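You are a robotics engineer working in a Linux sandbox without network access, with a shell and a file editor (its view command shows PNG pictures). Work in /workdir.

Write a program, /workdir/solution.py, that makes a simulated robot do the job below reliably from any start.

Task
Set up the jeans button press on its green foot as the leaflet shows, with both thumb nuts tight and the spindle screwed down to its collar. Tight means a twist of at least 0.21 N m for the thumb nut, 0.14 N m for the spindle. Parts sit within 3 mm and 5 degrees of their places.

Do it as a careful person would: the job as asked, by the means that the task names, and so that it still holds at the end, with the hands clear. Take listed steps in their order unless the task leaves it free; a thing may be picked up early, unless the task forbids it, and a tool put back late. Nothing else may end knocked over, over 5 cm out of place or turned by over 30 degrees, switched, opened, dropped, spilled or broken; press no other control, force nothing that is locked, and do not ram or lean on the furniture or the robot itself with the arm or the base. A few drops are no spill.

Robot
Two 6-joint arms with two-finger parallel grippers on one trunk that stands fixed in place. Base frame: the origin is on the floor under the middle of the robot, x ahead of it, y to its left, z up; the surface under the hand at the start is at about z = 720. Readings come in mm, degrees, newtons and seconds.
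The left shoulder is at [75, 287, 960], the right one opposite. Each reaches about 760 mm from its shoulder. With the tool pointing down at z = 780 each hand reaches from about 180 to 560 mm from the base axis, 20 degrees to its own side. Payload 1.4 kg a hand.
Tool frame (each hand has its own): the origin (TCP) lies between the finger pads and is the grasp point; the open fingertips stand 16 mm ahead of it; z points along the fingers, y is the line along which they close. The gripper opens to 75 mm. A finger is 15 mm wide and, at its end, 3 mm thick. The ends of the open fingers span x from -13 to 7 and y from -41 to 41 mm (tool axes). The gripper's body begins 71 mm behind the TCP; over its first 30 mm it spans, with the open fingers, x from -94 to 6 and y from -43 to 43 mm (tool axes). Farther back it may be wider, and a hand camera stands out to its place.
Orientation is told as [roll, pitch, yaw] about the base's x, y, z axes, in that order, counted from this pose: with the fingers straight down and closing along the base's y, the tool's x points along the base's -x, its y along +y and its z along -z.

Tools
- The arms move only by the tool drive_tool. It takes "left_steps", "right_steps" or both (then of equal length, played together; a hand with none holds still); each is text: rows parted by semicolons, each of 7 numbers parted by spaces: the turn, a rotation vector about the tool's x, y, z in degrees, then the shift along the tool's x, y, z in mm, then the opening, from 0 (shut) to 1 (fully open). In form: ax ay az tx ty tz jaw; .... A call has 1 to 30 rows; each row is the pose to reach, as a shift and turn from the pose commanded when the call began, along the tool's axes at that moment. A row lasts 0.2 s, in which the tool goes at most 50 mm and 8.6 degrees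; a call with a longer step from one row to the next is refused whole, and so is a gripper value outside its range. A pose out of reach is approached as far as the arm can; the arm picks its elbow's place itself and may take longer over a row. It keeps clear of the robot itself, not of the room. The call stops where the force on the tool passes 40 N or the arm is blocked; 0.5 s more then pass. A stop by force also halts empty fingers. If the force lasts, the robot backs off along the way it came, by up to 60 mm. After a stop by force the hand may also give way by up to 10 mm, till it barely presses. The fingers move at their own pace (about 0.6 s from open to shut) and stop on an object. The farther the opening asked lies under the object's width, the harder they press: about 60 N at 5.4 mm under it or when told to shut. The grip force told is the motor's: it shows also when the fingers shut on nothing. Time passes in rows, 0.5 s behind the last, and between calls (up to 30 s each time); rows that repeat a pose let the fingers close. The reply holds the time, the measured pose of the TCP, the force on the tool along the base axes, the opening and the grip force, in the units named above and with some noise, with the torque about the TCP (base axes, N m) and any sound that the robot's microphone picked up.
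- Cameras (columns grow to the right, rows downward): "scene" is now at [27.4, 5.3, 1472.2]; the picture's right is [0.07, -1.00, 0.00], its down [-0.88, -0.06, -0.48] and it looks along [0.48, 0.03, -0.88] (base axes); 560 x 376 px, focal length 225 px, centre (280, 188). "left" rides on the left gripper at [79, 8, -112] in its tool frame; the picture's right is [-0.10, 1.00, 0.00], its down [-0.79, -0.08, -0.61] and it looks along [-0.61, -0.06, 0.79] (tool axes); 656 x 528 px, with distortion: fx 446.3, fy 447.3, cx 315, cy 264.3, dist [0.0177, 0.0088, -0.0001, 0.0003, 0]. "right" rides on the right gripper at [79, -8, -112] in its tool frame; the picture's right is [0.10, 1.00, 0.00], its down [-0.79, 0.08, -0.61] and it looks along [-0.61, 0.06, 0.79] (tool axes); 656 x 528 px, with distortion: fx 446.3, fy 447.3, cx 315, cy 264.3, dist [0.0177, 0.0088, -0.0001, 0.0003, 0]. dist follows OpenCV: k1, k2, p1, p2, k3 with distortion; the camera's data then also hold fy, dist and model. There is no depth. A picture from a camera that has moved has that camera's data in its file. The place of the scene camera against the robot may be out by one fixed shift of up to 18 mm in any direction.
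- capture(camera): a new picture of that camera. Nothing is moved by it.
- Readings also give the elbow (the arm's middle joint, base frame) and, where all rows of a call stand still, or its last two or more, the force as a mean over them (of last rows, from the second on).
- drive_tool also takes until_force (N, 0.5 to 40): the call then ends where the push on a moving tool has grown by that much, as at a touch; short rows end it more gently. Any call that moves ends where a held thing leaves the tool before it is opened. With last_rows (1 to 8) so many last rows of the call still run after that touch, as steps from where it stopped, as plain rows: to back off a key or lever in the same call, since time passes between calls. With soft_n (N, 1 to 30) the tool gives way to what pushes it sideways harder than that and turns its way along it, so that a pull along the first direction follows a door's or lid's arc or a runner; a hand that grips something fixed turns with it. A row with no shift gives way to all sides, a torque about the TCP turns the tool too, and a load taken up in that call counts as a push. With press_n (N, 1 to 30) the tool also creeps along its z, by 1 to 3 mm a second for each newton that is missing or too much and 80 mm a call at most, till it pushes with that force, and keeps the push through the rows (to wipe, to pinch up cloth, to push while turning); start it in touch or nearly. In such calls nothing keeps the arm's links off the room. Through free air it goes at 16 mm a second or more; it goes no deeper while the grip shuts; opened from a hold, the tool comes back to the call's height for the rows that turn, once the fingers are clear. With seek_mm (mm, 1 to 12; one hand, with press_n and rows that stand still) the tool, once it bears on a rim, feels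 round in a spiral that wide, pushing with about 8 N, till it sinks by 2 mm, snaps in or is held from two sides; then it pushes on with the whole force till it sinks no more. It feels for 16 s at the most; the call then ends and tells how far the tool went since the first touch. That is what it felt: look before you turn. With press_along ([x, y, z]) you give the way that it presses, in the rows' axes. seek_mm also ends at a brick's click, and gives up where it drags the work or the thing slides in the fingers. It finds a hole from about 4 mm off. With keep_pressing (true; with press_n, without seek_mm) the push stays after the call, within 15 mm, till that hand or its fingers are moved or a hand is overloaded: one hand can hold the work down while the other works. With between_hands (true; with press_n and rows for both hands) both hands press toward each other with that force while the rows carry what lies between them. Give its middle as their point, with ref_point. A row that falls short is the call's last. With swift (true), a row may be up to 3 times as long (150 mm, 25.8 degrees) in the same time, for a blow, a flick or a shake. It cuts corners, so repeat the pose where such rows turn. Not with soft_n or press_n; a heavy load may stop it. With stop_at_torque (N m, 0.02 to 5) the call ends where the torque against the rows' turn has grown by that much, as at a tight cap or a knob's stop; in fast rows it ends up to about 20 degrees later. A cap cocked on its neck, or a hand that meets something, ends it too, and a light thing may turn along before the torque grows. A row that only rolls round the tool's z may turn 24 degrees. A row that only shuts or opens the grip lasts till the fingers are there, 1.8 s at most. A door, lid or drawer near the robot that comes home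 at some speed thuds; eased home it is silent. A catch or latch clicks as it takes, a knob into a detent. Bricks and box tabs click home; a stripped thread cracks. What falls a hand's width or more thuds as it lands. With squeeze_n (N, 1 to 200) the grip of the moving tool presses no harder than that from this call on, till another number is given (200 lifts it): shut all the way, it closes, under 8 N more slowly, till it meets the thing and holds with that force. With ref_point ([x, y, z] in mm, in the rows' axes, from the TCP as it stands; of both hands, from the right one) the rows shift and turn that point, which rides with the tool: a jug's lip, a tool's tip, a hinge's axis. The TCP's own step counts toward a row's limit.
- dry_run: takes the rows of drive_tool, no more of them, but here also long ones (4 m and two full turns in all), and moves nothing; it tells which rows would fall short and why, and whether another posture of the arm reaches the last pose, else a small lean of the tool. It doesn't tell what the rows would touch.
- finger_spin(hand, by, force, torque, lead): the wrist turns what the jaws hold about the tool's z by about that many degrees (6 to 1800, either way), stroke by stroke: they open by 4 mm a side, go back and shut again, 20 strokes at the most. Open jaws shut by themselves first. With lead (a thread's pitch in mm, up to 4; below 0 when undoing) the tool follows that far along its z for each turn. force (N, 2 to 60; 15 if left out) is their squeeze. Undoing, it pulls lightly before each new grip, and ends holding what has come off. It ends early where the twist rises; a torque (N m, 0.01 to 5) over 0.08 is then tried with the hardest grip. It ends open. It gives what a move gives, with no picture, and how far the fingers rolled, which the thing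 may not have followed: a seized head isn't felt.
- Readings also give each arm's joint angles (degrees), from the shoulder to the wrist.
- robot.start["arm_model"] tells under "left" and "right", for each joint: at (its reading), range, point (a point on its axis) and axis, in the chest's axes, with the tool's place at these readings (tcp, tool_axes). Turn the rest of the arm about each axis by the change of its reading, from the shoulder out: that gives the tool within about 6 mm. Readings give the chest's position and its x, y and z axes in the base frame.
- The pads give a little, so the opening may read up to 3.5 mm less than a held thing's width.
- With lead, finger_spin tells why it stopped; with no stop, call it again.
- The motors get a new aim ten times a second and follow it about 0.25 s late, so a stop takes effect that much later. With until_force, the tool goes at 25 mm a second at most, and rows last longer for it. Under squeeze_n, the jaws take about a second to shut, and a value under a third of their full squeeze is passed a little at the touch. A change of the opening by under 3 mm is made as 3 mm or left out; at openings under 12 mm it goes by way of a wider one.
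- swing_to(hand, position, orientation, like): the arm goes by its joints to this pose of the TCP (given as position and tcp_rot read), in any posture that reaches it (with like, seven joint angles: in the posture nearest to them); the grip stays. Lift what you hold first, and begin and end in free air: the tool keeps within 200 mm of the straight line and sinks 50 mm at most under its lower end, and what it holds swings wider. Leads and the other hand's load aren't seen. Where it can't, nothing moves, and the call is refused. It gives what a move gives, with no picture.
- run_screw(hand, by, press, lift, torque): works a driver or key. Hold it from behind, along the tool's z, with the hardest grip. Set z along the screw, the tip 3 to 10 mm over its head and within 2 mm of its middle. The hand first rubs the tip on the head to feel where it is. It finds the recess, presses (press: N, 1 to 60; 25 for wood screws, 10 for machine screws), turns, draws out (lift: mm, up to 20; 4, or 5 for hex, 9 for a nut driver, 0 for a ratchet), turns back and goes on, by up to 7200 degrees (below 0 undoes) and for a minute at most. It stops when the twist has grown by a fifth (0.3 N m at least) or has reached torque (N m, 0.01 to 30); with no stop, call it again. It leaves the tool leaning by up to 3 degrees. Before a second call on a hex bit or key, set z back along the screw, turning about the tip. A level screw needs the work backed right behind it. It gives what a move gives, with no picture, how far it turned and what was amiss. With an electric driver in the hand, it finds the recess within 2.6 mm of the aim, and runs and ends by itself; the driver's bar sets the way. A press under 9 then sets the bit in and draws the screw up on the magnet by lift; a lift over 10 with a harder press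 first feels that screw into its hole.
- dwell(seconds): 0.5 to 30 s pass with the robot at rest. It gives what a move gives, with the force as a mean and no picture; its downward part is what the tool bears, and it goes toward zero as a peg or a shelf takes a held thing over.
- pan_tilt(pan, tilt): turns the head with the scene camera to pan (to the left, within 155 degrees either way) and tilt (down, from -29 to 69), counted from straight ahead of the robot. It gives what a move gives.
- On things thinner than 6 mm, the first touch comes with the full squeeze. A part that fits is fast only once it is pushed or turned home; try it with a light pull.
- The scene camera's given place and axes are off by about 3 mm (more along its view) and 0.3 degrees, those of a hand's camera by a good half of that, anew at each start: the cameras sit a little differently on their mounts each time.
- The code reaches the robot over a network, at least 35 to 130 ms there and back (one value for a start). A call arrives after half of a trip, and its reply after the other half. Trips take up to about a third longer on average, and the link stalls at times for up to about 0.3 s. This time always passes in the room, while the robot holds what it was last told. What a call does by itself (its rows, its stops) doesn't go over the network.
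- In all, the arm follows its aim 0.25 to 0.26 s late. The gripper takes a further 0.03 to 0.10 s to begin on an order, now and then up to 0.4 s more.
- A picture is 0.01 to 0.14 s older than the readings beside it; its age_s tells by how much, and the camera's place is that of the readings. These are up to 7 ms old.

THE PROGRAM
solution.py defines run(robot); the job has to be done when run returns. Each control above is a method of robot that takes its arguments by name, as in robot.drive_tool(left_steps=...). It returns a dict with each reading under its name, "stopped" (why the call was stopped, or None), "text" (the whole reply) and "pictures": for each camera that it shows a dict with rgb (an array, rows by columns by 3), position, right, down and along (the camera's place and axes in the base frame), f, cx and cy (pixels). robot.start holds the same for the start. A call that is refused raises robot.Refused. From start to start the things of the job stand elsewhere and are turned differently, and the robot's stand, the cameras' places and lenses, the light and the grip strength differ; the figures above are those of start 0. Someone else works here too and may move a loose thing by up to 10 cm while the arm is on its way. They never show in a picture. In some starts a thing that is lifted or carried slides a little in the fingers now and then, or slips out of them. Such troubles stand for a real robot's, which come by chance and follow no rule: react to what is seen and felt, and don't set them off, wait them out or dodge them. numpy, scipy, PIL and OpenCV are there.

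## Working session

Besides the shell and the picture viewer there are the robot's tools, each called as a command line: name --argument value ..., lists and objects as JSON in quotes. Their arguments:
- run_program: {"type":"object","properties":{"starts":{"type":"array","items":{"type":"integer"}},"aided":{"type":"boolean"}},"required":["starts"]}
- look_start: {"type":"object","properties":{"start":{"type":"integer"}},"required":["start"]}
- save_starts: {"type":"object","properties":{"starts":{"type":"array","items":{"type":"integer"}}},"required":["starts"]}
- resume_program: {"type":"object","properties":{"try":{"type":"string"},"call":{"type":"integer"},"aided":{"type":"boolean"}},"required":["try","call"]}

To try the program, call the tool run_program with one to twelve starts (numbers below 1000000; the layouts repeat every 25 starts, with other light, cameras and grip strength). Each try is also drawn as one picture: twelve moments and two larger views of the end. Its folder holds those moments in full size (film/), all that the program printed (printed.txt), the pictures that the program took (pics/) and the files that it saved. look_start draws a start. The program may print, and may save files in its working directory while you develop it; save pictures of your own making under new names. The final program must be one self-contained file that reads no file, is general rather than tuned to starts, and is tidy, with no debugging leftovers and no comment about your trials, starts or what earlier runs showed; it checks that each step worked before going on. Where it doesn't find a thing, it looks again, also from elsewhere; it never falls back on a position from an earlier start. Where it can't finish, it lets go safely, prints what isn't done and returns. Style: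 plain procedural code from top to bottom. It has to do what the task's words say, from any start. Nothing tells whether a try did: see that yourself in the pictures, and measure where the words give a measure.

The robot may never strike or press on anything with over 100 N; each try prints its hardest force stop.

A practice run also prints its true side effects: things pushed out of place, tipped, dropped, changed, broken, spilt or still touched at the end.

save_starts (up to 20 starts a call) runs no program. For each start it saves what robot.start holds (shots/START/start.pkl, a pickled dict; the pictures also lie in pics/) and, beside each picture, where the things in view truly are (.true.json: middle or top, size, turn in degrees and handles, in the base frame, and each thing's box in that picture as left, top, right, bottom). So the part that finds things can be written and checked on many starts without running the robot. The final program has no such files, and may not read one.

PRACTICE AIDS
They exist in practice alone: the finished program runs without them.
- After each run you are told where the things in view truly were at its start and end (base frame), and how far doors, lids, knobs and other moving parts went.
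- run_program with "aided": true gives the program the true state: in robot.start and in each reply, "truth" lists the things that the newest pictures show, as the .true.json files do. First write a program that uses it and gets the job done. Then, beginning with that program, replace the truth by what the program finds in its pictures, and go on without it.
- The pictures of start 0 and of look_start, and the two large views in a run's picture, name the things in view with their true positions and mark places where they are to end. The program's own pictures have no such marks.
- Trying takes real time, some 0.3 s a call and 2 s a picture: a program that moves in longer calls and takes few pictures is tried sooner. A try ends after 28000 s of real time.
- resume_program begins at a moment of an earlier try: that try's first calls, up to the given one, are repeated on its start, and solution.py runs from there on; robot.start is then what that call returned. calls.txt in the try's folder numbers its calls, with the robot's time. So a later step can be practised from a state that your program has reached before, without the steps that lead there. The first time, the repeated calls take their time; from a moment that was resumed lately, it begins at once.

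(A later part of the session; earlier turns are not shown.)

```bash
cd /workdir; cat t_stop.py; cat x21.py; diff -ru src_057_before src | head -400
```

```text
from dev import *
import sys,re
for r in sys.argv[1:]:
    L=pickle.load(open('runs/%s/log.pkl'%r,'rb')); lines=open('runs/%s/debug.txt'%r).read().splitlines(); STATE.clear(); STATE.update(L['state']); STATE['clouds']={}
    for t in L['trace']:
        if t['stopped'] and 'force' in t['stopped']:
            prev=[l for l in lines if int(l[1:].split()[0])<t['call'] and 'STOP' not in l][-1]
            T=t['tool']; print(r[-3:],t['call'],t['hand'][0],'q',joints(t['hand'],t['read']).round(),'tcp',(inv(foot_place())@T)[:3,3].round(),'F',np.round(t['F']),'clear %.0f'%clearance(T,t['gap'],press_things()),'|',' '.join(prev.split()[2:5]))

COUNT = [0]; true_pass_rim, true_work_down = pass_rim, work_down
def pass_rim(plan, rim):
    if COUNT[0] >= 2: return true_pass_rim(plan, rim)
    line_up(plan, 17)
def work_down(plan):
    if COUNT[0] >= 2: return true_work_down(plan)
    rng = np.random.default_rng(int(abs(STATE['errors'][0]) * 1e6) + COUNT[0]); COUNT[0] += 1
    ways = []
    for yaw in range(0, 360, 15):
        way = apply(flat(yaw=yaw), [1, 0, 0]); T = leaning(plan, way, 22, -1.5, 10)
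        if ease(plan['hand'], T, 25, 36, press_things()) > 0.03: ways.append(way)
    if not ways:
        say('COCK none'); true_pass_rim(plan, 12.5); return true_work_down(plan)
    way = ways[rng.integers(len(ways))]
    say('COCK', len(ways), round(wrap(np.degrees(np.arctan2(way[1], way[0])) - yaw_of(foot_place()))))
    come_down(plan['hand'], leaning(plan, way, 22, -1.0, 18), mouth_of(plan), 1.2)
    steer(plan, [leaning(plan, way, 22, -1.0, z) for z in (16, 14, 12, 10, 9)], [0, 0, -1])
STEPS = STEPS[:1]
diff -ru src_057_before/g_plan.py src/g_plan.py
--- src_057_before/g_plan.py	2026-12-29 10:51:01.116354185 +0000
+++ src/g_plan.py	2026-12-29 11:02:55.174552204 +0000
@@ -95,6 +95,8 @@
 
 def grip_pose(how, place, yaw, tilt):
     """The tool's pose that holds the part at place. The tilt counts from the part's axis."""
+    if 'pinch' in how:
+        return place @ how['pinch']
     R, middle = aim(0, tilt), np.mean(MODELS[how['name']][0]['z'])
     T = pose(R, [-how['shift'], 0, how['tip'] + PAD_OVER_TIP - middle] - R @ PAD_MIDDLE)
     along, across = about(2, yaw).T[:2] @ place[:3, :3]
@@ -108,6 +110,8 @@
 
 def grip_yaws(how, place):
     """The tool's yaws at which the grip fits the part. A round part that lies is held across its axis."""
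+    if 'pinch' in how:
+        return [yaw_of(place @ how['pinch'])]
     if how['period'] == 180 or (20 < lean_of(place) < 160 and not is_long(how['name'])):
         x, y, _ = place[:3, 0 if is_long(how['name']) else 2]
         return np.degrees(np.arctan2(y, x)) + np.array([0, 180])
@@ -127,13 +131,18 @@
     return float(ramp(spare, -8, 24) * ramp(free, 0.5, 4) * ramp(free, -20, 8))
 
 
+def past_posts(hand, T, point):
+    """How near the sight from the hand's camera to a point passes the axis of a post on its way."""
+    ray = apply(inv(foot_place()), np.linspace(point, apply(T, STATE['mount'][hand][:3, 3]), 20))
+    ray = ray[(ray[:, 2] < STUD_TOP) & (np.hypot(*(ray - ray[0])[:, :2].T) > 25)]
+    return np.hypot(np.abs(ray[:, 0]) - POST_X, ray[:, 1]).min(initial=np.inf)
+
+
 def badly_seen(hand, T, place):
     """Whether a part at place glares into the hand's camera, which is straight over it, or a post hides it."""
-    ray = apply(inv(foot_place()), np.linspace(place[:3, 3], apply(T, STATE['mount'][hand][:3, 3]), 20))
-    if abs(place[2, 2]) > 0.9 and ray[-1, 2] - ray[0, 2] > 0.9 * np.linalg.norm(ray[-1] - ray[0]):
-        return True
-    ray = ray[(ray[:, 2] < STUD_TOP) & (np.hypot(*(ray - ray[0])[:, :2].T) > 25)]
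-    return bool((np.hypot(np.abs(ray[:, 0]) - POST_X, ray[:, 1]) < 17).any())
+    sight = apply(T, STATE['mount'][hand][:3, 3]) - place[:3, 3]
+    glares = abs(place[2, 2]) > 0.9 and sight[2] > 0.9 * np.linalg.norm(sight)
+    return glares or past_posts(hand, T, place[:3, 3]) < 17
 
 
 def best_yaw(hand, how, place, tilt, rise, spare_gap, things):
@@ -308,6 +317,24 @@
     return plan_relay(place, grips_for(name, range(-175, 181, 5), lean), [(0, ways)] * stands + [lying] + anyhow)
 
 
+def plan_pinch(name, place):
+    """For a part that no grip fits: a way to pinch it from any side, low or at its top, and to put it down as it lies
+    where it has more room. It may turn in the fingers as they shut."""
+    points = apply(place, np.vstack([rim_at(p, z) for p in MODELS[name] for z in np.linspace(*p['z'], 12)]))
+    middle, heights, ways = middle_of(name, place), points[:, 2], []
+    usual = grips_for(name, TILTS + FAR_TILTS, grips=[GRIPS[name]])
+    for way, swing, tips in product(usual, range(-120, 121, 15), (middle[2] - 5, heights.max() - 9)):
+        R = aim(heading(way['hand'], middle) + swing, way['tilt'])
+        T = pose(R, np.r_[middle[:2], tips + PAD_OVER_TIP] - R @ PAD_MIDDLE)
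+        x, y, z = apply(inv(T), points).T
+        between, padded = (y[(x < 11) & (x > 0.82 * z - 22) & (heights > tips + above)] for above in (-2, 4))
+        if len(padded) and np.ptp(between) < min(np.ptp(padded) + 3, FULL_GAP - SPARE_GAP):
+            how = grip(name, np.ptp(between), tips - heights.min())
+            how['pinch'] = inv(place) @ T @ flat(y=between.min() + how['width'] / 2)
+            ways.append(dict(way, how=how, ease=way['ease'] * 20 / how['width']))
+    return plan_relay(place, ways, [(lean_of(place), [])])
+
+
 def viewpoint(hand, point, yaw, tilt, z):
     """A tool pose at height z from which the camera sees point just beyond the fingertips."""
     R = aim(yaw, tilt)
@@ -316,13 +343,13 @@
     return pose(R, point - eye + ray * (z + eye[2] - point[2]) / ray[2])
 
 
-def best_viewpoint(hand, point, yaw, tilt, z):
-    """The viewpoint within reach that is nearest to this yaw and tilt."""
+def best_viewpoint(hand, point, yaw, tilt, z, off_posts=0):
+    """The viewpoint within reach that is nearest to this yaw and tilt, with the posts so far off the sight."""
     ahead = heading(hand, point)
     options = [(abs(wrap(y - yaw)) + 2 * abs(t - tilt), y, t) for y in [yaw, *(ahead + np.arange(-90, 91, 15))]
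                for t in range(0, 45, 5)]
     for _, y, t in sorted(options):
         T = viewpoint(hand, point, y, t, z)
-        if room(hand, T) > 8 and clearance(T, FULL_GAP, []) > 12:
+        if room(hand, T) > 8 and past_posts(hand, T, point) >= off_posts and clearance(T, FULL_GAP, []) > 12:
             return T
     return None
diff -ru src_057_before/h_find.py src/h_find.py
--- src_057_before/h_find.py	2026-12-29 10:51:01.116521235 +0000
+++ src/h_find.py	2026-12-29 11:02:55.174768584 +0000
@@ -68,8 +68,8 @@
 
 def look_at(point, z, swing=0):
     """A view of a point from the hand that is nearer to it, or None."""
-    for hand in sorted(SIDE, key=lambda hand: np.linalg.norm(point - arm_base(hand))):
-        T = best_viewpoint(hand, point, heading(hand, point) + swing * SIDE[hand], 10, z)
+    for off_posts, hand in product((22, 0), sorted(SIDE, key=lambda hand: np.linalg.norm(point - arm_base(hand)))):
+        T = best_viewpoint(hand, point, heading(hand, point) + swing * SIDE[hand], 10, z, off_posts)
         if T is not None:
             park(other(hand))
             travel(hand, T, FULL_GAP)
diff -ru src_057_before/i_take.py src/i_take.py
--- src_057_before/i_take.py	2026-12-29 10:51:01.116542025 +0000
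+++ src/i_take.py	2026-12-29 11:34:06.176539304 +0000
@@ -35,6 +35,9 @@
 
 def locate(hand, name, expected, span):
     """Measures and notes a part, or the holder that it is in, near the expected place. Returns the places of both."""
+    if name == 'die' and apart(expected, foot_place()) < 8:   # in its hole, where it was seen from two sides
+        STATE['astray'] = None
+        return expected, expected
     view, period, noted = look(hand), PARTS[name]['period'], STATE['astray'] is None
     seen_as, inside = holder(name)
     forget(seen_as, expected)
@@ -106,6 +109,8 @@
     plan['held'], STATE['plan'], STATE['astray'] = inv(tool(hand)) @ place, plan, None
     set_fingers(hand, 0, PARTS[name]['squeeze'])
     plan['held'] = inv(tool(hand)) @ place
+    if 'pinch' in how:
+        how['width'] = max(gap_of(hand) + 1, 12)
     say('  gripped', gap_of(hand), STATE['reply'][hand + '_gripper_force'], untwist(inv(goal) @ tool(hand)))  #D
     if not holds(plan):
         raise Trouble('the fingers shut beside it')
@@ -113,7 +118,7 @@
     STATE['taken'].add(name)
     forget(name, place)
     move(hand, flat(z=PARTS[name]['below'] + 22) @ tool(hand), step=8)
-    if in_hand(look(hand), plan, 2) < 0.35:
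+    if in_hand(look(hand), plan, 2) < 0.35 and 'pinch' not in how:
         raise Trouble('it sits askew in the fingers')
 
 
@@ -164,10 +169,10 @@
 
 def choose(name, seat, places):
     """The best plan for any of the places, and that place. Only where there is none may the hand pass things nearer."""
-    for nearer in (0.0, 4.0):
+    for fitting, nearer in product((True, False), (0.0, 4.0)):
         STATE['nearer'] = nearer
-        ways = ways_to_seat(name, seat)
-        plans = [(plan_take(name, place, ways), place) for place in places]
+        planner = partial(plan_take, ways=ways_to_seat(name, seat)) if fitting else plan_pinch
+        plans = [(planner(name, place), place) for place in places]
         if any(plan for plan, _ in plans):
             return max((pair for pair in plans if pair[0]), key=lambda pair: pair[0]['ease'])
     STATE['astray'] = None
@@ -179,7 +184,7 @@
     for _ in range(5):
         places = whereabouts(name, seat) if STATE['astray'] is None else [STATE['astray']]
         plan, place = choose(name, seat, places)
-        say('plan', {k: v for k, v in plan.items() if k not in ('how', 'down', 'onward')}, list(plan['how'].values())[1:], *([plan['down'][:3, 3], plan['down'][:3, 2] * 10] if 'down' in plan else []))  #D
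+        say('plan', {k: v for k, v in plan.items() if k not in ('how', 'down', 'onward')}, list(plan['how'].values())[1:7], 'PINCH' * ('pinch' in plan['how']), *([plan['down'][:3, 3], plan['down'][:3, 2] * 10] if 'down' in plan else []))  #D
         try:
             pick_up(plan, place)
         finally:
diff -ru src_057_before/j_put.py src/j_put.py
--- src_057_before/j_put.py	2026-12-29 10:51:01.116581255 +0000
+++ src/j_put.py	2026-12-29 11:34:06.176085814 +0000
@@ -6,6 +6,10 @@
 # the height over the rim, the push along the slide, the push down, and the wiggle about the vertical.
 SLIDE = np.array([(10, -3.5, 4, 0, 0, 0), (10, -3.5, -0.5, 0, 3, 0), (10, 1.5, -3, 2.5, 3, 0), (7, 1.5, -4, 2.5, 3, 2),
                   (0, 0.5, -7, 1.2, 3, 0)])
+DRIFT = 3.0   # how far the hand may stray sideways as it rises from a part
+# The poses against its seat in which the die can jam in the mouth of its hole.
+COCKED = [flat(yaw=yaw) @ pose(about(1, lean), [aside, 0, rise])
+          for lean, aside, rise in ((27, 4.3, 7.5), (15, 3.5, 6)) for yaw in range(0, 360, 15)]
 
 
 def on_press(name, seat):
@@ -241,13 +245,32 @@
     raise Trouble('it is not to be seen in its place')
 
 
+def die_is_in(seat):
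+    """Looks from two sides, as a cocked die may seem seated from one. A cocked one is noted as astray."""
+    plan, poses, shares = dict(name='die', foot=foot_place()), [seat] + [seat @ T for T in COCKED], 0
+    for swing in (0, -70):
+        view = look_at(apply(foot_place() @ seat, [0, 0, 15]), clear_height(), swing)
+        if view is None:
+            raise Trouble('no hand can look at it')
+        see_press(view, plan, foot_place() @ seat, 1)
+        hidden = post_mask(view, plan['foot'] @ seat)
+        fits = [fit(view, upper('die'), plan['foot'] @ T, [0.7] * 3 + [2] * 3, reach=5, hidden=hidden) for T in poses]
+        shares += np.array([found['share'] for found in fits]) / 2
+    best = shares.argmax()
+    say('  die in?', round(shares[0], 2), round(shares[1:].max(), 2), best, 'TRUE', truth('cup die'))  #D
+    if best and shares[best] > 0.5:
+        STATE['astray'] = foot_place() @ poses[best]
+    return not best and shares[best] > 0.6
+
+
 def put_on(plan):
     """Lowers the held part into its hole or over its posts, and lets go."""
-    rims, rest = PARTS[plan['name']]['rims'], resting(plan['name'])
+    name, rims = plan['name'], PARTS[plan['name']]['rims']
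     bring(plan, rims[0] + 4)
     for rim in rims:
         pass_rim(plan, rim)
     work_down(plan)
-    let_go(plan, plan['how']['release'])
-    if not is_down(plan['name'], seen_in_line(plan, rest)):
+    let_go(plan, plan['how']['release'] + DRIFT)
+    STATE['lost'], STATE['last'] = True, [middle_of(name, plan['foot'] @ plan['seat'])]
+    if not (die_is_in(plan['seat']) if name == 'die' else is_down(name, seen_in_line(plan, resting(name)))):
         raise Trouble('it stands short of its place')
diff -ru src_057_before/l_run.py src/l_run.py
--- src_057_before/l_run.py	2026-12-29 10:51:01.116481505 +0000
+++ src/l_run.py	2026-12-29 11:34:06.176358494 +0000
@@ -44,6 +44,8 @@
 
 def rise_on_press(name, seat):
     """How high the part stands over its seat, or None if it isn't there. One that sits badly is noted as astray."""
+    if name == 'die':
+        return 0.0 if STATE['astray'] is None and die_is_in(seat) else None
     plan = dict(name=name, seat=seat, foot=foot_place())
     view = look_at(apply(foot_place() @ seat, [0, 0, 15]), max(clear_height(), TABLE + seat[2, 3] + 100))
     rises = np.r_[np.arange(0, PARTS[name]['rims'][-1] - 4, 8), PARTS[name]['rims']]
```

```bash
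cd /workdir; cat src/a_base.py src/b_models.py src/f_motion.py
```

```text
"""Sets up the jeans button press in the leaflet's order.

The head camera finds the parts. Each hand camera is calibrated on the fixed foot and then
measures the parts on the table, in the fingers and on the press by fitting their edges.
Lengths are in mm, angles in degrees, poses are 4 x 4 matrices.
"""
from functools import partial
from itertools import product

import cv2
import numpy as np
from scipy.optimize import least_squares
from scipy.spatial import KDTree
from scipy.spatial.transform import Rotation

TABLE = 720.0
SIDE = {'left': 1, 'right': -1}
STATE = {}


class Trouble(Exception):
    """A step has not worked."""


# ---------------------------------------------------------------- poses

def turn(vector):
    return Rotation.from_rotvec(vector, degrees=True).as_matrix()


def about(axis, angle):
    c, s = np.cos(np.radians(angle)), np.sin(np.radians(angle))
    i, j = (axis + 1) % 3, (axis + 2) % 3
    R = np.eye(3)
    R[i, i], R[i, j], R[j, i], R[j, j] = c, -s, s, c
    return R


def pose(R, p):
    T = np.eye(4)
    T[:3, :3], T[:3, 3] = R, p
    return T


def flat(x=0.0, y=0.0, z=0.0, yaw=0.0):
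    return pose(about(2, yaw), [x, y, z])


def inv(T):
    return pose(T[:3, :3].T, -T[:3, :3].T @ T[:3, 3])


def apply(T, points):
    return np.asarray(points, float) @ T[:3, :3].T + T[:3, 3]


def twist(x):
    return pose(turn(x[3:]), x[:3])


def untwist(T):
    return np.r_[T[:3, 3], Rotation.from_matrix(T[:3, :3]).as_rotvec(degrees=True)]


def yaw_of(T):
    return np.degrees(np.arctan2(-T[0, 1], T[1, 1]))


def lean_of(T):
    return np.degrees(np.arccos(np.clip(T[2, 2], -1, 1)))


def wrap(angle, period=360):
    return (angle + period / 2) % period - period / 2


def apart(A, B):
    return np.hypot(*(A[:2, 3] - B[:2, 3]))


# ---------------------------------------------------------------- the arms

DOWN = np.diag([-1.0, 1.0, -1.0])
WRIST_TO_TCP = np.array([44.0, 0.0, 166.3])
UPPER_ARM = 264.0
FOREARM = np.array([245.0, 0.0, 60.0])
WRIST_LINK = 74.0
JOINT_LOW = np.array([-140, -60, 24, -80, -80, -112])
JOINT_HIGH = np.array([140, 110, 168, 80, 80, 112])
HAND_BALLS = np.array([(-21, 0, -10, 53), (-41, 0, -73, 78), (89, 0, -122, 21)], float)   # middle and radius


def other(hand):
    return 'right' if hand == 'left' else 'left'


def arm_base(hand):
    return np.array([60.0, 300.0 * SIDE[hand], 960.0])


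def heading(hand, point):
    way = point[:2] - arm_base(hand)[:2]
    return np.degrees(np.arctan2(way[1], way[0]))


def aim(yaw, tilt):
    """The tool's axes with the fingers pointing down and leaning by tilt toward yaw."""
    return about(2, yaw) @ about(1, -tilt) @ DOWN


def chain(hand, q):
    """The tool's pose, and each joint's axis and a point on it."""
    R1 = about(2, q[0])
    shoulder = arm_base(hand) + R1 @ [20, 0, 0]
    elbow = shoulder + R1 @ about(1, q[1]) @ [0, 0, UPPER_ARM]
    knuckle = elbow + R1 @ about(1, q[1] + q[2] - 90) @ FOREARM
    R4 = R1 @ about(1, q[1] + q[2] + q[3] - 180)
    wrist = knuckle - R4[:, 2] * WRIST_LINK
    R5 = R4 @ about(0, q[4])
    R = R5 @ about(2, q[5]) @ DOWN
    axes = np.array([R1[:, 2], R1[:, 1], R1[:, 1], R1[:, 1], R4[:, 0], R5[:, 2]])
    points = np.array([arm_base(hand), shoulder, elbow, knuckle, wrist, wrist])
    return pose(R, wrist + R @ WRIST_TO_TCP), axes, points


def joints(hand, T):
    """The joint angles for a tool pose, elbow up. Out of reach, the elbow is straight."""
    wrist = T[:3, 3] - T[:3, :3] @ WRIST_TO_TCP - arm_base(hand)
    q0 = np.degrees(np.arctan2(wrist[1], wrist[0]))
    M = about(2, -q0) @ T[:3, :3] @ DOWN
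    pitch = np.arctan2(M[0, 2], M[2, 2])
    out = np.hypot(wrist[0], wrist[1]) + WRIST_LINK * np.sin(pitch) - 20
    up = wrist[2] + WRIST_LINK * np.cos(pitch)
    length = np.linalg.norm(FOREARM)
    bend = np.arccos(np.clip((out ** 2 + up ** 2 - UPPER_ARM ** 2 - length ** 2) / (2 * UPPER_ARM * length), -1, 1))
    q1 = np.arctan2(out, up) - np.arctan2(length * np.sin(bend), UPPER_ARM + length * np.cos(bend))
    q2 = bend + np.arctan2(FOREARM[2], FOREARM[0])
    roll = np.arcsin(np.clip(-M[1, 2], -1, 1))
    return np.r_[q0, np.degrees([q1, q2, pitch + np.pi - q1 - q2, roll, np.arctan2(M[1, 0], M[1, 1])])]


def off_body(hand, T):
    """How far the hand stays from the robot's platform, mast and shoulder at this true tool pose."""
    read = chain(hand, joints(hand, T) - STATE['errors'][OFFSETS[hand]])[0]
    x, y, z = apply(read, HAND_BALLS[:, :3]).T
    platform = np.linalg.norm(np.maximum([x - 155, np.abs(y) - 420, z - 856], 0), axis=0)
    shoulder = np.linalg.norm(np.maximum([np.hypot(x - 63, np.abs(y) - 300) - 47, z - 1018], 0), axis=0)
    return (np.min([platform, shoulder, np.hypot(x, y) - 70], axis=0) - HAND_BALLS[:, 3]).min()


def room(hand, T):
    """What the arm has to spare at a true tool pose: degrees in its tightest joint, mm of reach or to the body."""
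    q = joints(hand, T) - STATE['errors'][OFFSETS[hand]]
    if joints(hand, T)[2] < 15:
        return -20.0
    reach = 129 * (np.cos(np.radians(JOINT_LOW[2] - 14)) - np.cos(np.radians(q[2] - 14)))
    return min((q - JOINT_LOW).min(), (JOINT_HIGH - q).min(), reach, off_body(hand, T) - 6)


# ---------------------------------------------------------------- shapes of the parts

def prism(x, half_x, half_y, radius, z0, z1, colour, kind='solid', lobes=0.0):
    """An upright prism with rounded corners. Its kind is 'solid', 'hole', 'cover' (edges unused)
    or 'under' (in the shadow, with edges unused, while the part is upright)."""
    core = np.array([half_x - radius, half_y - radius], float)
    count = int(np.clip(round(radius * 1.1), 2, 18))
    bow = (np.arange(count) + 0.5) / count * np.pi / 2
    bow = np.c_[np.cos(bow), np.sin(bow)]
    rim, out = [], []
    for quarter in range(4):
        a, b = core if quarter % 2 == 0 else core[::-1]
        n = int(round(b / 1.6))
        side = np.c_[np.full(n, a + radius), ((np.arange(n) + 0.5) / max(n, 1) * 2 - 1) * b]
        R = about(2, 90 * quarter)[:2, :2]
        rim.append(np.r_[side, [a, b] + radius * bow] @ R.T)
        out.append(np.r_[np.tile([1.0, 0.0], (n, 1)), bow] @ R.T)
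    rim, out = np.vstack(rim), np.vstack(out)
    if lobes:
        rim = rim - out * lobes * (1 - np.cos(6 * np.arctan2(rim[:, 1:], rim[:, :1]))) / 2
        out = (np.roll(rim, -1, 0) - np.roll(rim, 1, 0))[:, ::-1] * [1, -1]
        out /= np.linalg.norm(out, axis=1, keepdims=True)
    return dict(at=np.array([x, 0.0]), core=core, radius=radius, z=(z0, z1), colour=colour, kind=kind,
                rim=rim + [x, 0], out=out, lobes=lobes)


def rod(x, radius, z0, z1, colour, kind='solid', lobes=0.0):
    return prism(x, radius, radius, radius, z0, z1, colour, kind, lobes)


def moved(model, x, z, yaw=0):
    """The model shifted, with its lobes turned by yaw."""
    R = about(2, yaw)[:2, :2]
    model = [dict(p, rim=p['rim'] @ R.T, out=p['out'] @ R.T) if p['lobes'] else p for p in model]
    return [dict(p, at=p['at'] + [x, 0], rim=p['rim'] + [x, 0], z=(p['z'][0] + z, p['z'][1] + z)) for p in model]


POST_X, FOOT_TOP, POST_TOP, STUD_TOP = 52.0, 22.0, 92.0, 120.0
DIE_X, SPINDLE_X, BLOCK_TOP, COLLAR_Z, REST_TOP = -45.0, 40.0, 36.0, 49.0, 22.0
MODELS = {
    'foot': [prism(0, 79.8, 39.85, 8.1, 0.6, 21.7, 'green'), prism(0, 103.6, 15.6, 2, 0.6, 6.3, 'green'),
             rod(0, 9.4, 0, 21.7, 'black', 'hole')]
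            + [rod(s * POST_X, 6.95, 21.7, 91.2, 'steel') for s in (-1, 1)]
            + [rod(s * POST_X, 3.9, 91.2, 119.6, 'steel') for s in (-1, 1)],
    'die': [rod(0, 13.8, 0.3, 13.4, 'black'), rod(0, 7.9, -13, 0, 'black')],
    'sleeve': [rod(0, 12.8, 0.3, 35.8, 'red'), rod(0, 7.5, 0, 35.8, 'black', 'hole')],
    'plate': [prism(0, 67.85, 15.85, 5.9, 0.3, 13.8, 'steel'), rod(0, 9, -12, 0, 'black', 'under')]
             + [rod(s * POST_X, 8.5, 0, 14, 'steel', 'hole') for s in (-1, 1)],
    'bridge': [prism(0, 67.9, 15.9, 6.3, 0.3, 18, 'green'), rod(0, 13.8, 18, 25.6, 'brass'),
               rod(0, 6.3, 0, 25.6, 'black', 'hole')]
              + [rod(s * POST_X, 4.6, 0, 18, 'black', 'hole') for s in (-1, 1)],
    'nut': [rod(0, 13.55, 5.5, 15.6, 'brass'), rod(0, 10, 0, 5.5, 'brass', 'under'),
            rod(0, 4.15, 0, 15.9, 'black', 'hole')],
    'spindle': [rod(0, 5.9, -45, 0, 'steel'), rod(0, 10.85, 0, 5, 'steel'), rod(0, 6.9, 5, 22.5, 'steel'),
                rod(0, 24.35, 22.5, 37.6, 'black', lobes=4.1)],
    'block': [prism(0, 84.8, 24.8, 3.9, 0.5, 35.7, 'wood')],
    'rest': [prism(0, 59.8, 24.8, 1, 0.3, 5.2, 'wood')]
            + [prism(s * 30, 5.8, 22.6, 1, 5.2, 21.8, 'wood') for s in (-1, 1)],
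}
MODELS['spindle'] = moved(MODELS['spindle'], 0, 0, 30)
POST = moved(MODELS['foot'][4::2], -POST_X, 0)
# The parts that wait in a holder, and their places in it.
HOLDERS = {'die': ('block', flat(DIE_X, 0, BLOCK_TOP)), 'spindle': ('block', flat(SPINDLE_X, 0, COLLAR_Z)),
           'plate': ('rest', flat(z=REST_TOP))}

# Top and side colours, in a picture where the table is 170.
PAINT = {'green': ((58, 104, 76), (40, 76, 54)), 'red': ((140, 42, 42), (112, 26, 26)),
         'brass': ((185, 138, 50), (135, 98, 36)), 'wood': ((165, 122, 78), (122, 86, 52)),
         'steel': ((108, 108, 110), (100, 100, 100)), 'black': ((56, 56, 58), (36, 36, 38))}


def rim_at(p, z):
    return np.c_[p['rim'], np.full(len(p['rim']), z)]


def beside(points, p):
    """How far points lie to the side of a prism."""
    return np.hypot(*np.maximum(np.abs(points[:, :2] - p['at']) - p['core'], 0).T) - p['radius']


def upper(name):
    """A part's model without the pin or shank that sticks in a hole."""
    return [p for p in MODELS[name] if p['z'][1] > 0 or p['kind'] == 'under']


def holder(name):
    """What a part is looked for as, and its place in that."""
    return HOLDERS[name] if name in HOLDERS and name not in STATE['taken'] else (name, flat())


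def model_of(name, but=None):
    """A thing's model, with the parts that it still holds."""
    held = [(part, holder(part)[1]) for part in HOLDERS if part not in (name, but) and holder(part)[0] == name]
    return MODELS[name] + [p for part, inside in held for p in moved(upper(part), inside[0, 3], inside[2, 3])]


def lowest(name, place):
    return min(apply(place, rim_at(p, z))[:, 2].min() for p in MODELS[name] for z in p['z'])


def middle_of(name, place):
    widest = max(MODELS[name], key=lambda p: p['radius'] + p['core'][0])
    return apply(place, [0, 0, np.mean(widest['z'])])


def resting_on(name, R, point):
    """The pose of a part with these axes that rests on the point's level, with its middle over the point."""
    T = pose(R, 0)
    return flat(*(point - middle_of(name, T))[:2], point[2] - lowest(name, T)) @ T


# ---------------------------------------------------------------- moving

FULL_GAP = 75.0
FRICTION = np.array([0.17, 0.8, 0.55, 0.45, 0.5, 0.42])   # degrees by which a moving joint trails its command
STIFFNESS = np.array([1.4, 1.4, 1.4, 0.2, 0.2, 0.2])       # N m for each degree


def gap_of(hand):
    return STATE['reply'][hand + '_finger_gap']


def line(A, B, step=30.0):
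    """Poses on the straight way from A to B."""
    way = untwist(inv(A) @ B)
    count = int(max(1, np.ceil(np.linalg.norm(way[:3]) / step - 0.01), np.ceil(np.linalg.norm(way[3:]) / 6.5)))
    return [A @ twist(way * (i + 1) / count) for i in range(count)]


def drive(hand, commands, gap=None, **options):
    """Sends poses as the motors read them. Returns why the robot stopped early, or None."""
    STATE['gap'][hand] = STATE['gap'][hand] if gap is None else float(np.clip(gap, 0, FULL_GAP))
    poses = []
    for command in commands:
        last = poses[-1] if poses else STATE['command'][hand]
        way = untwist(inv(last) @ command)
        poses += line(last, command) if np.linalg.norm(way[:3]) > 48 or np.linalg.norm(way[3:]) > 8.3 else [command]
    while poses:
        start, rows = STATE['command'][hand], []
        while poses and len(rows) < 30 and not (rows and np.linalg.norm(rows[-1][3:]) > 165):
            rows.append(untwist(inv(start) @ poses.pop(0)))
        jaw = STATE['gap'][hand] / FULL_GAP
        text = '; '.join(' '.join('%.4f' % v for v in (*row[3:], *row[:3], jaw)) for row in rows)
        reply = STATE['reply'] = STATE['robot'].drive_tool(**{hand + '_steps': text}, **options)
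        STATE['command'][hand] = start @ twist(rows[-1])
        trace(hand, options)  #D
        if reply['stopped'] or 'short by' in reply['text']:
            STATE['command'][hand], STATE['strain'][hand] = read_pose(hand), np.zeros(6)
            STATE['adrift'] = set(SIDE)
            say('  STOP', reply['stopped'], extra(reply)[:170])  #D
            return reply['stopped'] or 'a pose was out of reach'
    return None


def strain(hand, q, force):
    """How far the commands have to lead the joints for the tool to push with this force."""
    T, axes, points = chain(hand, q)
    return np.cross(axes, T[:3, 3] - points) @ force / 1000 / STIFFNESS


def follow(hand, path, gap=None, force=(0, 0, 0), learn=0.0):
    """Leads the tool through true poses, with each joint's command ahead by its friction and by the force."""
    last, command = joints(hand, read_pose(hand)), joints(hand, STATE['command'][hand]) - STATE['strain'][hand]
    way, commands = np.zeros(6), []
    for T, push in zip(path, np.broadcast_to(force, (len(path), 3))):
        q = read_joints(hand, T)
        if q[2] < min(JOINT_LOW[2] - 3, last[2] - 1):
            return 'a pose is out of reach'
        moves = np.abs(q - last) > 0.04
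        way[moves], last[moves] = np.sign(q - last)[moves], q[moves]
        lead = STATE['bias'][hand] + strain(hand, q, [0, 0, 9.81 * STATE['load'][hand]]) + FRICTION * way
        command = np.where(way != 0, last + lead, command)
        pushing = strain(hand, q, push)
        commands.append(chain(hand, command + pushing)[0])
    STATE['strain'][hand] = pushing
    stopped = drive(hand, commands, gap)
    if not stopped:
        STATE['bias'][hand] += learn * np.abs(way) * np.clip(last - joints(hand, read_pose(hand)), -3, 3)
    return stopped


def glide(hand, path, gap=None, learn=0.3):
    """A move through free air. What is missed at its end corrects the next commands."""
    stopped = follow(hand, path, gap, learn=learn)
    if stopped:
        raise Trouble('the %s hand was stopped: %s' % (hand, stopped))


def move(hand, goal, gap=None, step=30.0):
    glide(hand, line(tool(hand), goal, step), gap)


def pose_error(T, goal, point):
    """How far a point that rides with the tool lies from its goal, and with less weight how far the tool is turned."""
    return np.r_[apply(goal, point) - apply(T, point), untwist(goal @ inv(T))[3:] * [0.15, 0.15, 0.7]]


def miss(hand, goal, point):
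    return np.linalg.norm(np.delete(pose_error(tool(hand), goal, point), 2))


def sparing(hand, goal, point):
    """A pose that puts the point where goal does, but leaves alone the joints with play where they are nearly right."""
    now, q = true_joints(hand, read_pose(hand)), joints(hand, goal)
    free = np.ones(6, bool)
    for joint, near in ((0, 0.3), (4, 0.15), (5, 0.3)):
        if abs(q[joint] - now[joint]) < near:
            q[joint], free[joint] = now[joint], False
            T, axes, points = chain(hand, q)
            rates = np.c_[np.radians(np.cross(axes, apply(T, point) - points)), axes * [0.15, 0.15, 0.7]]
            q[free] += np.linalg.lstsq(rates[free].T, pose_error(T, goal, point), rcond=1e-3)[0]
    return chain(hand, q)[0]


def come_down(hand, goal, point=(0, 0, 0), tolerance=0.8, tries=3):
    """Comes down to goal from just above, again until it hits: only so does friction repeat itself.
    Each new try is judged more mildly."""
    for attempt in range(tries):
        end = sparing(hand, goal, point)
        above = raised(hand, end, end[2, 3] + 10)
        glide(hand, line(tool(hand), above, 10) + line(above, end, 2.5), learn=0.7 if attempt == 0 else 0.5)
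        slack = 0.4 * attempt
        if miss(hand, goal, point) < tolerance + slack and abs(tool(hand)[2, 3] - goal[2, 3]) < 2.2 + slack / 2:
            break
    say('    down', attempt, apply(tool(hand), point) - apply(goal, point), round(np.linalg.norm(untwist(inv(goal) @ tool(hand))[3:]), 2))  #D


def resync(hand):
    """After a stop the commanded pose is unknown, so it is set anew. Only in free air."""
    if hand in STATE['adrift']:
        T = read_pose(hand)
        angles = Rotation.from_matrix(T[:3, :3] @ DOWN).as_euler('xyz', degrees=True)
        try:
            STATE['reply'] = STATE['robot'].swing_to(hand=hand, position=T[:3, 3].tolist(), orientation=angles.tolist())
        except STATE['robot'].Refused:
            say('  swing refused')  #D
            return
        STATE['command'][hand], STATE['bias'][hand], STATE['strain'][hand] = T, np.zeros(6), np.zeros(6)
        STATE['adrift'].discard(hand)


def raised(hand, T, z):
    """The pose at height z or above, shifted and tilted as far as the joints and the robot's body demand."""
    T = flat(z=max(0, z - T[2, 3])) @ T
    inward = apply(flat(yaw=heading(hand, T[:3, 3])), [-8, 0, 0])
    for _ in range(15):
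        if joints(hand, T)[2] < JOINT_LOW[2] + 6:
            T = flat(*inward) @ T
        elif off_body(hand, T) < 20:
            T = flat(x=6) @ T
    q, offsets = joints(hand, T), STATE['errors'][OFFSETS[hand]]
    q[3:5] = np.clip(q, JOINT_LOW + offsets - 1, JOINT_HIGH + offsets + 1)[3:5]
    return chain(hand, q)[0]


def clear_height():
    """With the TCP this high, an empty hand passes over everything."""
    return TABLE + (245 if 'spindle' in fitted_names() else 170)


def travel(hand, goal, gap=None, higher=0.0):
    """Goes up, over by the joints and down to the goal."""
    z = clear_height() + higher
    here = tool(hand)
    up, over = raised(hand, here, z), raised(hand, goal, z)
    path = line(here, up) if up[2, 3] > here[2, 3] + 3 else []
    if hand in STATE['adrift']:
        if path:
            follow(hand, path)
        resync(hand)
        up = raised(hand, tool(hand), z)
        path = line(tool(hand), up)
    a, b = joints(hand, up), joints(hand, over)
    count = int(np.ceil(max(np.abs(b - a).max() / 5, np.linalg.norm(up[:3, 3] - over[:3, 3]) / 35, 1)))
    for share in np.arange(1, count + 1) / count:
        path.append(raised(hand, chain(hand, a + (b - a) * share)[0], z - 5))
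    if over[2, 3] > goal[2, 3] + 1:
        path += line(over, goal)
    glide(hand, path, gap)


def rest_pose(hand):
    return pose(aim(0, 25), [300, 340 * SIDE[hand], 1090])


def parked(hand):
    return np.linalg.norm(tool(hand)[:3, 3] - rest_pose(hand)[:3, 3]) < 40


def park(hand):
    """Takes the hand out of the head camera's view and the other hand's way."""
    if not parked(hand):
        travel(hand, rest_pose(hand), higher=40)
        STATE['adrift'].add(hand)


def set_fingers(hand, gap, squeeze=None):
    options = {} if squeeze is None else dict(squeeze_n=squeeze)
    drive(hand, [STATE['command'][hand]] * 2, gap, **options)
```

```bash
cd /workdir; cat src/g_plan.py
```

```text
# ---------------------------------------------------------------- choosing a grip

# below: how far the part hangs under its origin. pin: how much of that goes into a hole.
# period: the turn after which it looks the same (0: any). rims: the heights over its seat at which it has to
# find a hole or a post. leans: those at which it may come to rest after a fall. pitch: of its thread.
# tight: the twist that it needs, in N m. squeeze, turning: the grip for carrying and for turning it, in N.
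# step: the turn between readings of the twist.
PARTS = {
    'die': dict(below=13, pin=13, period=0, squeeze=200, mass=0.08, rims=(12.5,), colour='black',
                leans=(0, 90, 30, 65, 180)),
    'sleeve': dict(below=0, pin=0, period=0, squeeze=15, mass=0.02, rims=(98, 70), colour='red', leans=(0, 90)),
    'plate': dict(below=12, pin=0, period=180, squeeze=200, mass=0.5, rims=(62, 33.5), colour='steel',
                  leans=(0, 60, 90, 180)),
    'bridge': dict(below=0, pin=0, period=180, squeeze=200, mass=0.55, rims=(29,), colour='green', leans=(0, 90, 180)),
    'nut': dict(below=0, pin=0, period=0, squeeze=30, mass=0.07, rims=(11,), colour='brass', leans=(0, 90, 60, 180),
                pitch=1.25, tight=0.21, turning=45, step=30),
    'spindle': dict(below=45, pin=45, period=60, squeeze=200, mass=0.12, rims=(45,), colour='black',
                    leans=(0, 77, 107, 180), pitch=1.5, tight=0.14, turning=9, step=15),
}


def grip(name, width, tip, period=0, shift=0.0, roll=0.0):
    """A way to hold a part: its width there, the fingertips' height over its origin, the turn after which the
    grip fits again, how far it lies toward the part's near end and how far the tool leans sideways."""
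    return dict(name=name, width=width, tip=tip, period=period, shift=shift, roll=roll, release=5 + abs(roll) / 2)


GRIPS = {g['name']: g for g in (grip('die', 28, 3), grip('sleeve', 26, 23), grip('plate', 32, 0, 180),
                                grip('bridge', 32, 4, 180), grip('nut', 28, 5.5), grip('spindle', 46, 22, 60))}
# These serve for a part that lies too far or too cramped for the usual grip.
OTHER_GRIPS = [grip('bridge', 28, 19), grip('plate', 32, 0, 180, shift=48), grip('plate', 32, 0, 180, shift=57),
               grip('plate', 35, 1.5, 180, roll=24), grip('plate', 35, 1.5, 180, roll=-24),
               grip('sleeve', 26, 28, shift=3), grip('sleeve', 26, 2), grip('nut', 28, 8.5, shift=3)]
# With these a long part is taken that lies on its back or its side.
TURNING_GRIPS = [grip(name, width, tip, 180, shift, roll) for shift in (45, -45) for name, width, tip, roll in (
    ('plate', 32, 2, 180), ('plate', 14, 9, 90), ('plate', 14, 9, -90),
    ('bridge', 32, 4, 180), ('bridge', 18, 11, 90), ('bridge', 18, 11, -90))]
THREAD = 8.0   # the height over their seats at which the nuts and the spindle meet their threads
PAD_MIDDLE = np.array([0.0, 0.0, 8.0])
PAD_OVER_TIP = 8.6
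SPARE_GAP = 18.0
MEETING = np.array([420.0, 0.0, TABLE + 320])
TILTS, FAR_TILTS = [*range(5, 56, 5)], [58, 60, 62]


def is_long(name):
    return PARTS[name]['period'] == 180


def gripper_points(gap):
    """Points on the surface of the fingers, the body, the wrist and the camera, in the tool's frame."""
    if gap not in STATE['clouds']:
        points = []
        for z in np.linspace(16, -58, 22):
            back = np.interp(-z, [-16, -13.5, 5, 26, 42, 55], [-4, -7, -22, -40, -60, -94])
            front = np.interp(-z, [-16, -12], [4, 7])
            thick = np.interp(-z, [-16, -2, 15, 22, 36, 58], [3, 4.7, 8, 11, 18, 28])
            for x in np.linspace(back, front, int((front - back) / 5) + 2):
                across = np.linspace(0, thick, int(thick / 5) + 2 if x in (back, front) else 2)
                points += [(x, side * (gap / 2 + y), z) for side in (-1, 1) for y in across]
        points += [(x, y, -58) for x in np.arange(-94, 8, 6) for y in np.arange(-gap / 2, gap / 2, 6)]
        points += [(x, y, z) for z in (-71, -85, -101) for x in np.linspace(-94, 6, 15)
                   for y in np.linspace(-43, 43, 13) if x in (-94, 6) or abs(y) == 43]
        points += [(-44 + 36 * np.cos(a), 36 * np.sin(a), z)
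                   for z in range(-110, -210, -12) for a in np.arange(0, 6.2, 0.3)]
        points += [(x, y, -108) for x in range(0, 66, 7) for y in (-16, -8, 0, 8, 16)]
        points += [(86 + 10 * a - 7 * b, y, -121 + 7.6 * a + 9 * b)
                   for a, b in product((-1, 0, 1), repeat=2) for y in range(-21, 22, 7)]
        STATE['clouds'][gap] = np.array(points, float)
    return STATE['clouds'][gap]


def distance_to(points, things):
    return np.min([beside(apply(inv(place), points), p) for model, place in things for p in model], axis=0)


def clearance(T, gap, things):
    """The least distance between the gripper at T and the things, or the table beyond the fingertips."""
    local = gripper_points(round(gap))
    points = apply(T, local)
    low = np.maximum(distance('thing', points), points[:, 2] - TABLE - 45)
    least = min(points[local[:, 2] < -40, 2].min() - TABLE - 4, low.min(), distance('tall', points).min() - 8)
    for model, place in things:
        top = place[2, 3] + max(p['z'][1] for p in model)
        near = points[(points[:, 2] < top + 12) & (np.hypot(*(points[:, :2] - place[:2, 3]).T) < 130)]
        if len(near):
            near = apply(inv(place), near)
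            for p in model:
                if p['kind'] != 'hole':
                    least = min(least, np.maximum(beside(near, p), near[:, 2] - p['z'][1]).min())
    return least


def grip_pose(how, place, yaw, tilt):
    """The tool's pose that holds the part at place. The tilt counts from the part's axis."""
    if 'pinch' in how:
        return place @ how['pinch']
    R, middle = aim(0, tilt), np.mean(MODELS[how['name']][0]['z'])
    T = pose(R, [-how['shift'], 0, how['tip'] + PAD_OVER_TIP - middle] - R @ PAD_MIDDLE)
    along, across = about(2, yaw).T[:2] @ place[:3, :3]
    turned = 180 * (along[0] < 0) if how['period'] == 180 else np.degrees(np.arctan2(-across[0], across[1]))
    T = place @ flat(z=middle, yaw=turned) @ pose(about(0, how['roll']), 0) @ T
    if lean_of(place) > 20:
        tips = lowest(how['name'], place) + (8.5 if lean_of(place) < 160 else 2)
        T[2, 3] += max(0, tips + PAD_OVER_TIP - apply(T, PAD_MIDDLE)[2])
    return T


def grip_yaws(how, place):
    """The tool's yaws at which the grip fits the part. A round part that lies is held across its axis."""
    if 'pinch' in how:
        return [yaw_of(place @ how['pinch'])]
    if how['period'] == 180 or (20 < lean_of(place) < 160 and not is_long(how['name'])):
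        x, y, _ = place[:3, 0 if is_long(how['name']) else 2]
        return np.degrees(np.arctan2(y, x)) + np.array([0, 180])
    return yaw_of(place) + np.arange(0, 360, how['period'] or 10)


def points_down(T):
    return T[2, 2] < -0.45 and abs(T[2, 1]) < 0.6


def ease(hand, T, rise, gap, things):
    """Rates a tool pose, with the way up from it: 0 where it can't be used, 1 where all is roomy."""
    spare = min(room(hand, T), room(hand, flat(z=rise) @ T)) if points_down(T) else 0
    if spare <= 0:
        return 0.0
    free = clearance(T, gap, things) + STATE['nearer']
    return float(ramp(spare, -8, 24) * ramp(free, 0.5, 4) * ramp(free, -20, 8))


def past_posts(hand, T, point):
    """How near the sight from the hand's camera to a point passes the axis of a post on its way."""
    ray = apply(inv(foot_place()), np.linspace(point, apply(T, STATE['mount'][hand][:3, 3]), 20))
    ray = ray[(ray[:, 2] < STUD_TOP) & (np.hypot(*(ray - ray[0])[:, :2].T) > 25)]
    return np.hypot(np.abs(ray[:, 0]) - POST_X, ray[:, 1]).min(initial=np.inf)


def badly_seen(hand, T, place):
    """Whether a part at place glares into the hand's camera, which is straight over it, or a post hides it."""
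    sight = apply(T, STATE['mount'][hand][:3, 3]) - place[:3, 3]
    glares = abs(place[2, 2]) > 0.9 and sight[2] > 0.9 * np.linalg.norm(sight)
    return glares or past_posts(hand, T, place[:3, 3]) < 17


def best_yaw(hand, how, place, tilt, rise, spare_gap, things):
    """The easiest way to hold a part at place with this tilt: (ease, yaw)."""
    rated = []
    for yaw in grip_yaws(how, place):
        off = abs(wrap(yaw - heading(hand, place[:3, 3])))
        T = grip_pose(how, place, yaw, tilt)
        rating = ease(hand, T, rise, how['width'] + spare_gap, things) if off < 135 else 0
        if rating and not how['period'] and badly_seen(hand, T, place):
            rating *= 0.3
        rated.append((rating * (1 - off / 600), yaw))
    return max(rated)


def stroke_range(hand, how, place, tilt, rise, things):
    """The widest range of yaws through which the hand can turn a part at place: (from, to), clockwise."""
    best, start = (0, 0), None
    for yaw in heading(hand, place[:3, 3]) + np.arange(110, -111, -10):
        if ease(hand, grip_pose(how, place, yaw, tilt), rise, how['width'] + 14, things) < 0.4:
            start = None
        else:
            start = yaw if start is None else start
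            best = max(best, (start, yaw), key=lambda r: r[0] - r[1])
    return best


def grips_for(name, tilts=TILTS, usual=15, job='take', grips=(*GRIPS.values(), *OTHER_GRIPS)):
    """Each grip for a part, with each hand and tilt. The usual grip and tilt rate best, unless they have failed."""
    ways = []
    for how, hand, tilt in product(grips, SIDE, tilts):
        if how['name'] == name:
            failures = sum(hand == plan['hand'] and abs(tilt - plan['tilt']) < 10 for plan in STATE['tried'][job])
            rating = (1 if how is GRIPS[name] else 0.35) * 0.7 ** failures / (1 + ((abs(tilt) - usual) / 40) ** 2)
            ways.append(dict(name=name, how=how, hand=hand, tilt=tilt, ease=rating))
    return ways


def ways_to_seat(name, seat):
    """The grips with which the part can be put on its seat, with their ease and the tool's yaw there."""
    rise, things, seat, ways = PARTS[name]['rims'][0] + 15, press_things() + loose_things(), foot_place() @ seat, []
    for way in grips_for(name):
        how, hand, tilt = way['how'], way['hand'], way['tilt']
        if name == 'nut':
            yaw, last = stroke_range(hand, how, seat, tilt, rise, things)
            rating = float(ramp(yaw - last, 30, 130) * ramp(yaw - last, -900, 220))
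        elif how is GRIPS[name] or name == 'plate':
            free = dict(how, period=0) if name == 'spindle' else how
            rating, yaw = best_yaw(hand, free, flat(z=3) @ seat, tilt, rise, how['release'], things)
        else:
            continue
        if rating:
            ways.append(dict(way, ease=way['ease'] * rating, seat_yaw=yaw))
    return ways


def plan_grip(place, ways):
    """The best of these ways for a part that lies at place, with the tool's yaw there. None if there is none."""
    things = press_things() + loose_things(but=place)
    best = dict(ease=0.0)
    for way in sorted(ways, key=lambda way: -way['ease']):
        if way['ease'] > best['ease']:
            rise = PARTS[way['name']]['below'] + 25
            rating, yaw = best_yaw(way['hand'], way['how'], place, way['tilt'], rise, SPARE_GAP, things)
            if rating * way['ease'] > best['ease']:
                best = dict(way, ease=rating * way['ease'], yaw=yaw)
    return best if best['ease'] else None


def free_spots(name, hand):
    """Points on the table with room around them for this part, those within easy reach of both hands first."""
    need = 105 if PARTS[name]['period'] else 65
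    spots = np.array([(x, y, TABLE) for x in range(290, 560, 30) for y in range(-420, 421, 30)], float)
    spare = np.minimum(distance('edge', spots), distance_to(spots, press_things() + loose_things()))
    cost = np.hypot(spots[:, 0] - 360, spots[:, 1] / 2) + 6 * np.maximum(need - spare, 0)
    suits = (spare > need - 30) & (np.hypot(*(spots - arm_base(hand))[:, :2].T) < 520)
    return [spots[i] for i in np.argsort(cost) if suits[i]][:24:3]


def plan_down(plan, T, lean, onward):
    """For a part that the tool holds at T: a pose of the tool that puts it on the table at about this lean,
    where one of the onward ways (if any are given) can take it. None if there is none."""
    name, hand, held = plan['name'], plan['hand'], plan['held']
    things, across = press_things() + loose_things(but=T @ held), about(2, yaw_of(T))[:, 1]
    tipped = [pose(turn(angle * across), 0) @ T for angle in sorted(range(-100, 101, 5), key=abs)]
    tipped = [U for U in tipped if abs(lean_of(U @ held) - lean) < 12]
    tipped.sort(key=lambda U: abs(lean_of(U @ held) - lean) // 2)
    for U in filter(points_down, tipped):
        for spot, swing in product(free_spots(name, hand), (0, -30, 30, -60, 60, -90, 90, -120, 120)):
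            R = about(2, heading(hand, spot) + swing - yaw_of(U))
            down = resting_on(name, R @ (U @ held)[:3, :3], spot) @ inv(held)
            if ease(hand, flat(z=-4) @ down, 40, plan['how']['width'] + SPARE_GAP, things) > 0.45:
                then = plan_grip(resting_on(name, R @ (tipped[0] @ held)[:3, :3], spot), onward)
                if not onward or (then and then['ease'] > 0.1):
                    return down
    return None


def usable(place, ways):
    """Those of the ways that can take a part at place, the best first."""
    return sorted(filter(None, (plan_grip(place, [way]) for way in ways)), key=lambda plan: -plan['ease'])


def plan_relay(place, ways, goals):
    """One of the ways, with a pose that puts the part down again for the first goal that can be met.
    A goal is a lean and the onward ways. None if there is none."""
    for (lean, onward), plan in product(goals, usable(place, ways)):
        T = grip_pose(plan['how'], place, plan['yaw'], plan['tilt'])
        down = plan_down(dict(plan, held=inv(T) @ place), T, lean, onward)
        if down is not None:
            return dict(plan, down=down, ease=0.01 * plan['ease'])
    return None


def hands_apart(A, B, gaps):
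    """The least distance between two grippers with these poses and openings."""
    return KDTree(apply(A, gripper_points(gaps[0]))).query(apply(B, gripper_points(gaps[1])))[0].min()


def meeting_place(hands):
    """The part's pose in the air with which both hands, given with their poses on the part, hold it most easily."""
    middle, half = (JOINT_HIGH + JOINT_LOW) / 2, (JOINT_HIGH - JOINT_LOW) / 2

    def cramp(x, start):
        angles = [joints(hand, start @ twist(x) @ T @ flat(z=-35)) for hand, T in hands]
        return np.r_[np.ravel((np.array(angles) - middle) / half) ** 3, x[:3] / 250]

    starts = [pose(R, MEETING) for R in Rotation.create_group('I').as_matrix()]
    start = min(starts, key=lambda start: np.linalg.norm(cramp(np.zeros(6), start)))
    return start @ twist(least_squares(cramp, np.zeros(6), args=(start,), ftol=0.01).x)


def plan_meeting(plan, held, ways):
    """One of the ways in which the other hand can take the held part over, with the part's pose in the air."""
    takers = [way for way in ways if way['hand'] != plan['hand'] and not way['how']['roll']]
    for way, yaw in product(sorted(takers, key=lambda way: -way['ease']), (0, 180)):
        giver, taker = inv(held), grip_pose(way['how'], flat(), yaw, way['tilt'])
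        gaps = [round(p['how']['width'] + SPARE_GAP) for p in (plan, way)]
        backs = (0, 0), (0, 30), (30, 0), (0, 70), (70, 0)
        if all(hands_apart(giver @ flat(z=-a), taker @ flat(z=-b), gaps) > 9 for a, b in backs):
            hands = [(plan['hand'], giver), (way['hand'], taker)]
            place = meeting_place(hands)
            poses = [(hand, place @ T @ flat(z=-back)) for (hand, T), back in product(hands, (0, 70))]
            if all(room(hand, T) > 10 and SIDE[hand] * apply(T, -WRIST_TO_TCP)[1] > 60 and T[2, 3] > TABLE + 240
                   for hand, T in poses):
                return dict(way, held=inv(taker), meeting=place)
    return None


def plan_turn_over(name, place, ways):
    """A way to take a long part that lies on its back or side, and to pass it to the other hand the right way up."""
    grips = grips_for(name, grips=TURNING_GRIPS)
    givers = [giver for giver in grips if any(way['hand'] != giver['hand'] for way in ways)]
    for plan in usable(place, givers)[:12]:
        onward = plan_meeting(plan, inv(grip_pose(plan['how'], place, plan['yaw'], plan['tilt'])) @ place, ways)
        if onward:
            return dict(plan, onward=onward)
    return plan_relay(place, grips, [(lean_of(place), givers)])


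def plan_take(name, place, ways):
    """The best way to take a part at place. One that lies badly is first put down upright where one of the ways can
    take it, or else on its side and ready to be raised, or else anyhow, where it has more room."""
    lean, stands = lean_of(place), name != 'spindle'
    if lean > 45 and is_long(name):
        return plan_turn_over(name, place, ways)
    direct = plan_grip(place, ways) if lean < 45 or not stands else None
    lying = (PARTS[name]['leans'][1], grips_for(name, range(-40, 51, 5)) if stands else ways)
    if direct or lean < 20 or is_long(name):
        return direct or plan_relay(place, grips_for(name, TILTS + FAR_TILTS), [(0, ways) if stands else lying])
    anyhow = [(rest, []) for rest in PARTS[name]['leans'] if 85 < rest < lean + 12]
    return plan_relay(place, grips_for(name, range(-175, 181, 5), lean), [(0, ways)] * stands + [lying] + anyhow)


def plan_pinch(name, place):
    """For a part that no grip fits: a way to pinch it from any side, low or at its top, and to put it down as it lies
    where it has more room. It may turn in the fingers as they shut."""
    points = apply(place, np.vstack([rim_at(p, z) for p in MODELS[name] for z in np.linspace(*p['z'], 12)]))
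    middle, heights, ways = middle_of(name, place), points[:, 2], []
    usual = grips_for(name, TILTS + FAR_TILTS, grips=[GRIPS[name]])
    for way, swing, tips in product(usual, range(-120, 121, 15), (middle[2] - 5, heights.max() - 9)):
        R = aim(heading(way['hand'], middle) + swing, way['tilt'])
        T = pose(R, np.r_[middle[:2], tips + PAD_OVER_TIP] - R @ PAD_MIDDLE)
        x, y, z = apply(inv(T), points).T
        between, padded = (y[(x < 11) & (x > 0.82 * z - 22) & (heights > tips + above)] for above in (-2, 4))
        if len(padded) and np.ptp(between) < min(np.ptp(padded) + 3, FULL_GAP - SPARE_GAP):
            how = grip(name, np.ptp(between), tips - heights.min())
            how['pinch'] = inv(place) @ T @ flat(y=between.min() + how['width'] / 2)
            ways.append(dict(way, how=how, ease=way['ease'] * 20 / how['width']))
    return plan_relay(place, ways, [(lean_of(place), [])])


def viewpoint(hand, point, yaw, tilt, z):
    """A tool pose at height z from which the camera sees point just beyond the fingertips."""
    R = aim(yaw, tilt)
    seat = STATE['mount'][hand]
    ray, eye = R @ seat[:3, :3] @ [0, -0.22, 1], R @ seat[:3, 3]
    return pose(R, point - eye + ray * (z + eye[2] - point[2]) / ray[2])


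def best_viewpoint(hand, point, yaw, tilt, z, off_posts=0):
    """The viewpoint within reach that is nearest to this yaw and tilt, with the posts so far off the sight."""
    ahead = heading(hand, point)
    options = [(abs(wrap(y - yaw)) + 2 * abs(t - tilt), y, t) for y in [yaw, *(ahead + np.arange(-90, 91, 15))]
               for t in range(0, 45, 5)]
    for _, y, t in sorted(options):
        T = viewpoint(hand, point, y, t, z)
        if room(hand, T) > 8 and past_posts(hand, T, point) >= off_posts and clearance(T, FULL_GAP, []) > 12:
            return T
    return None
```

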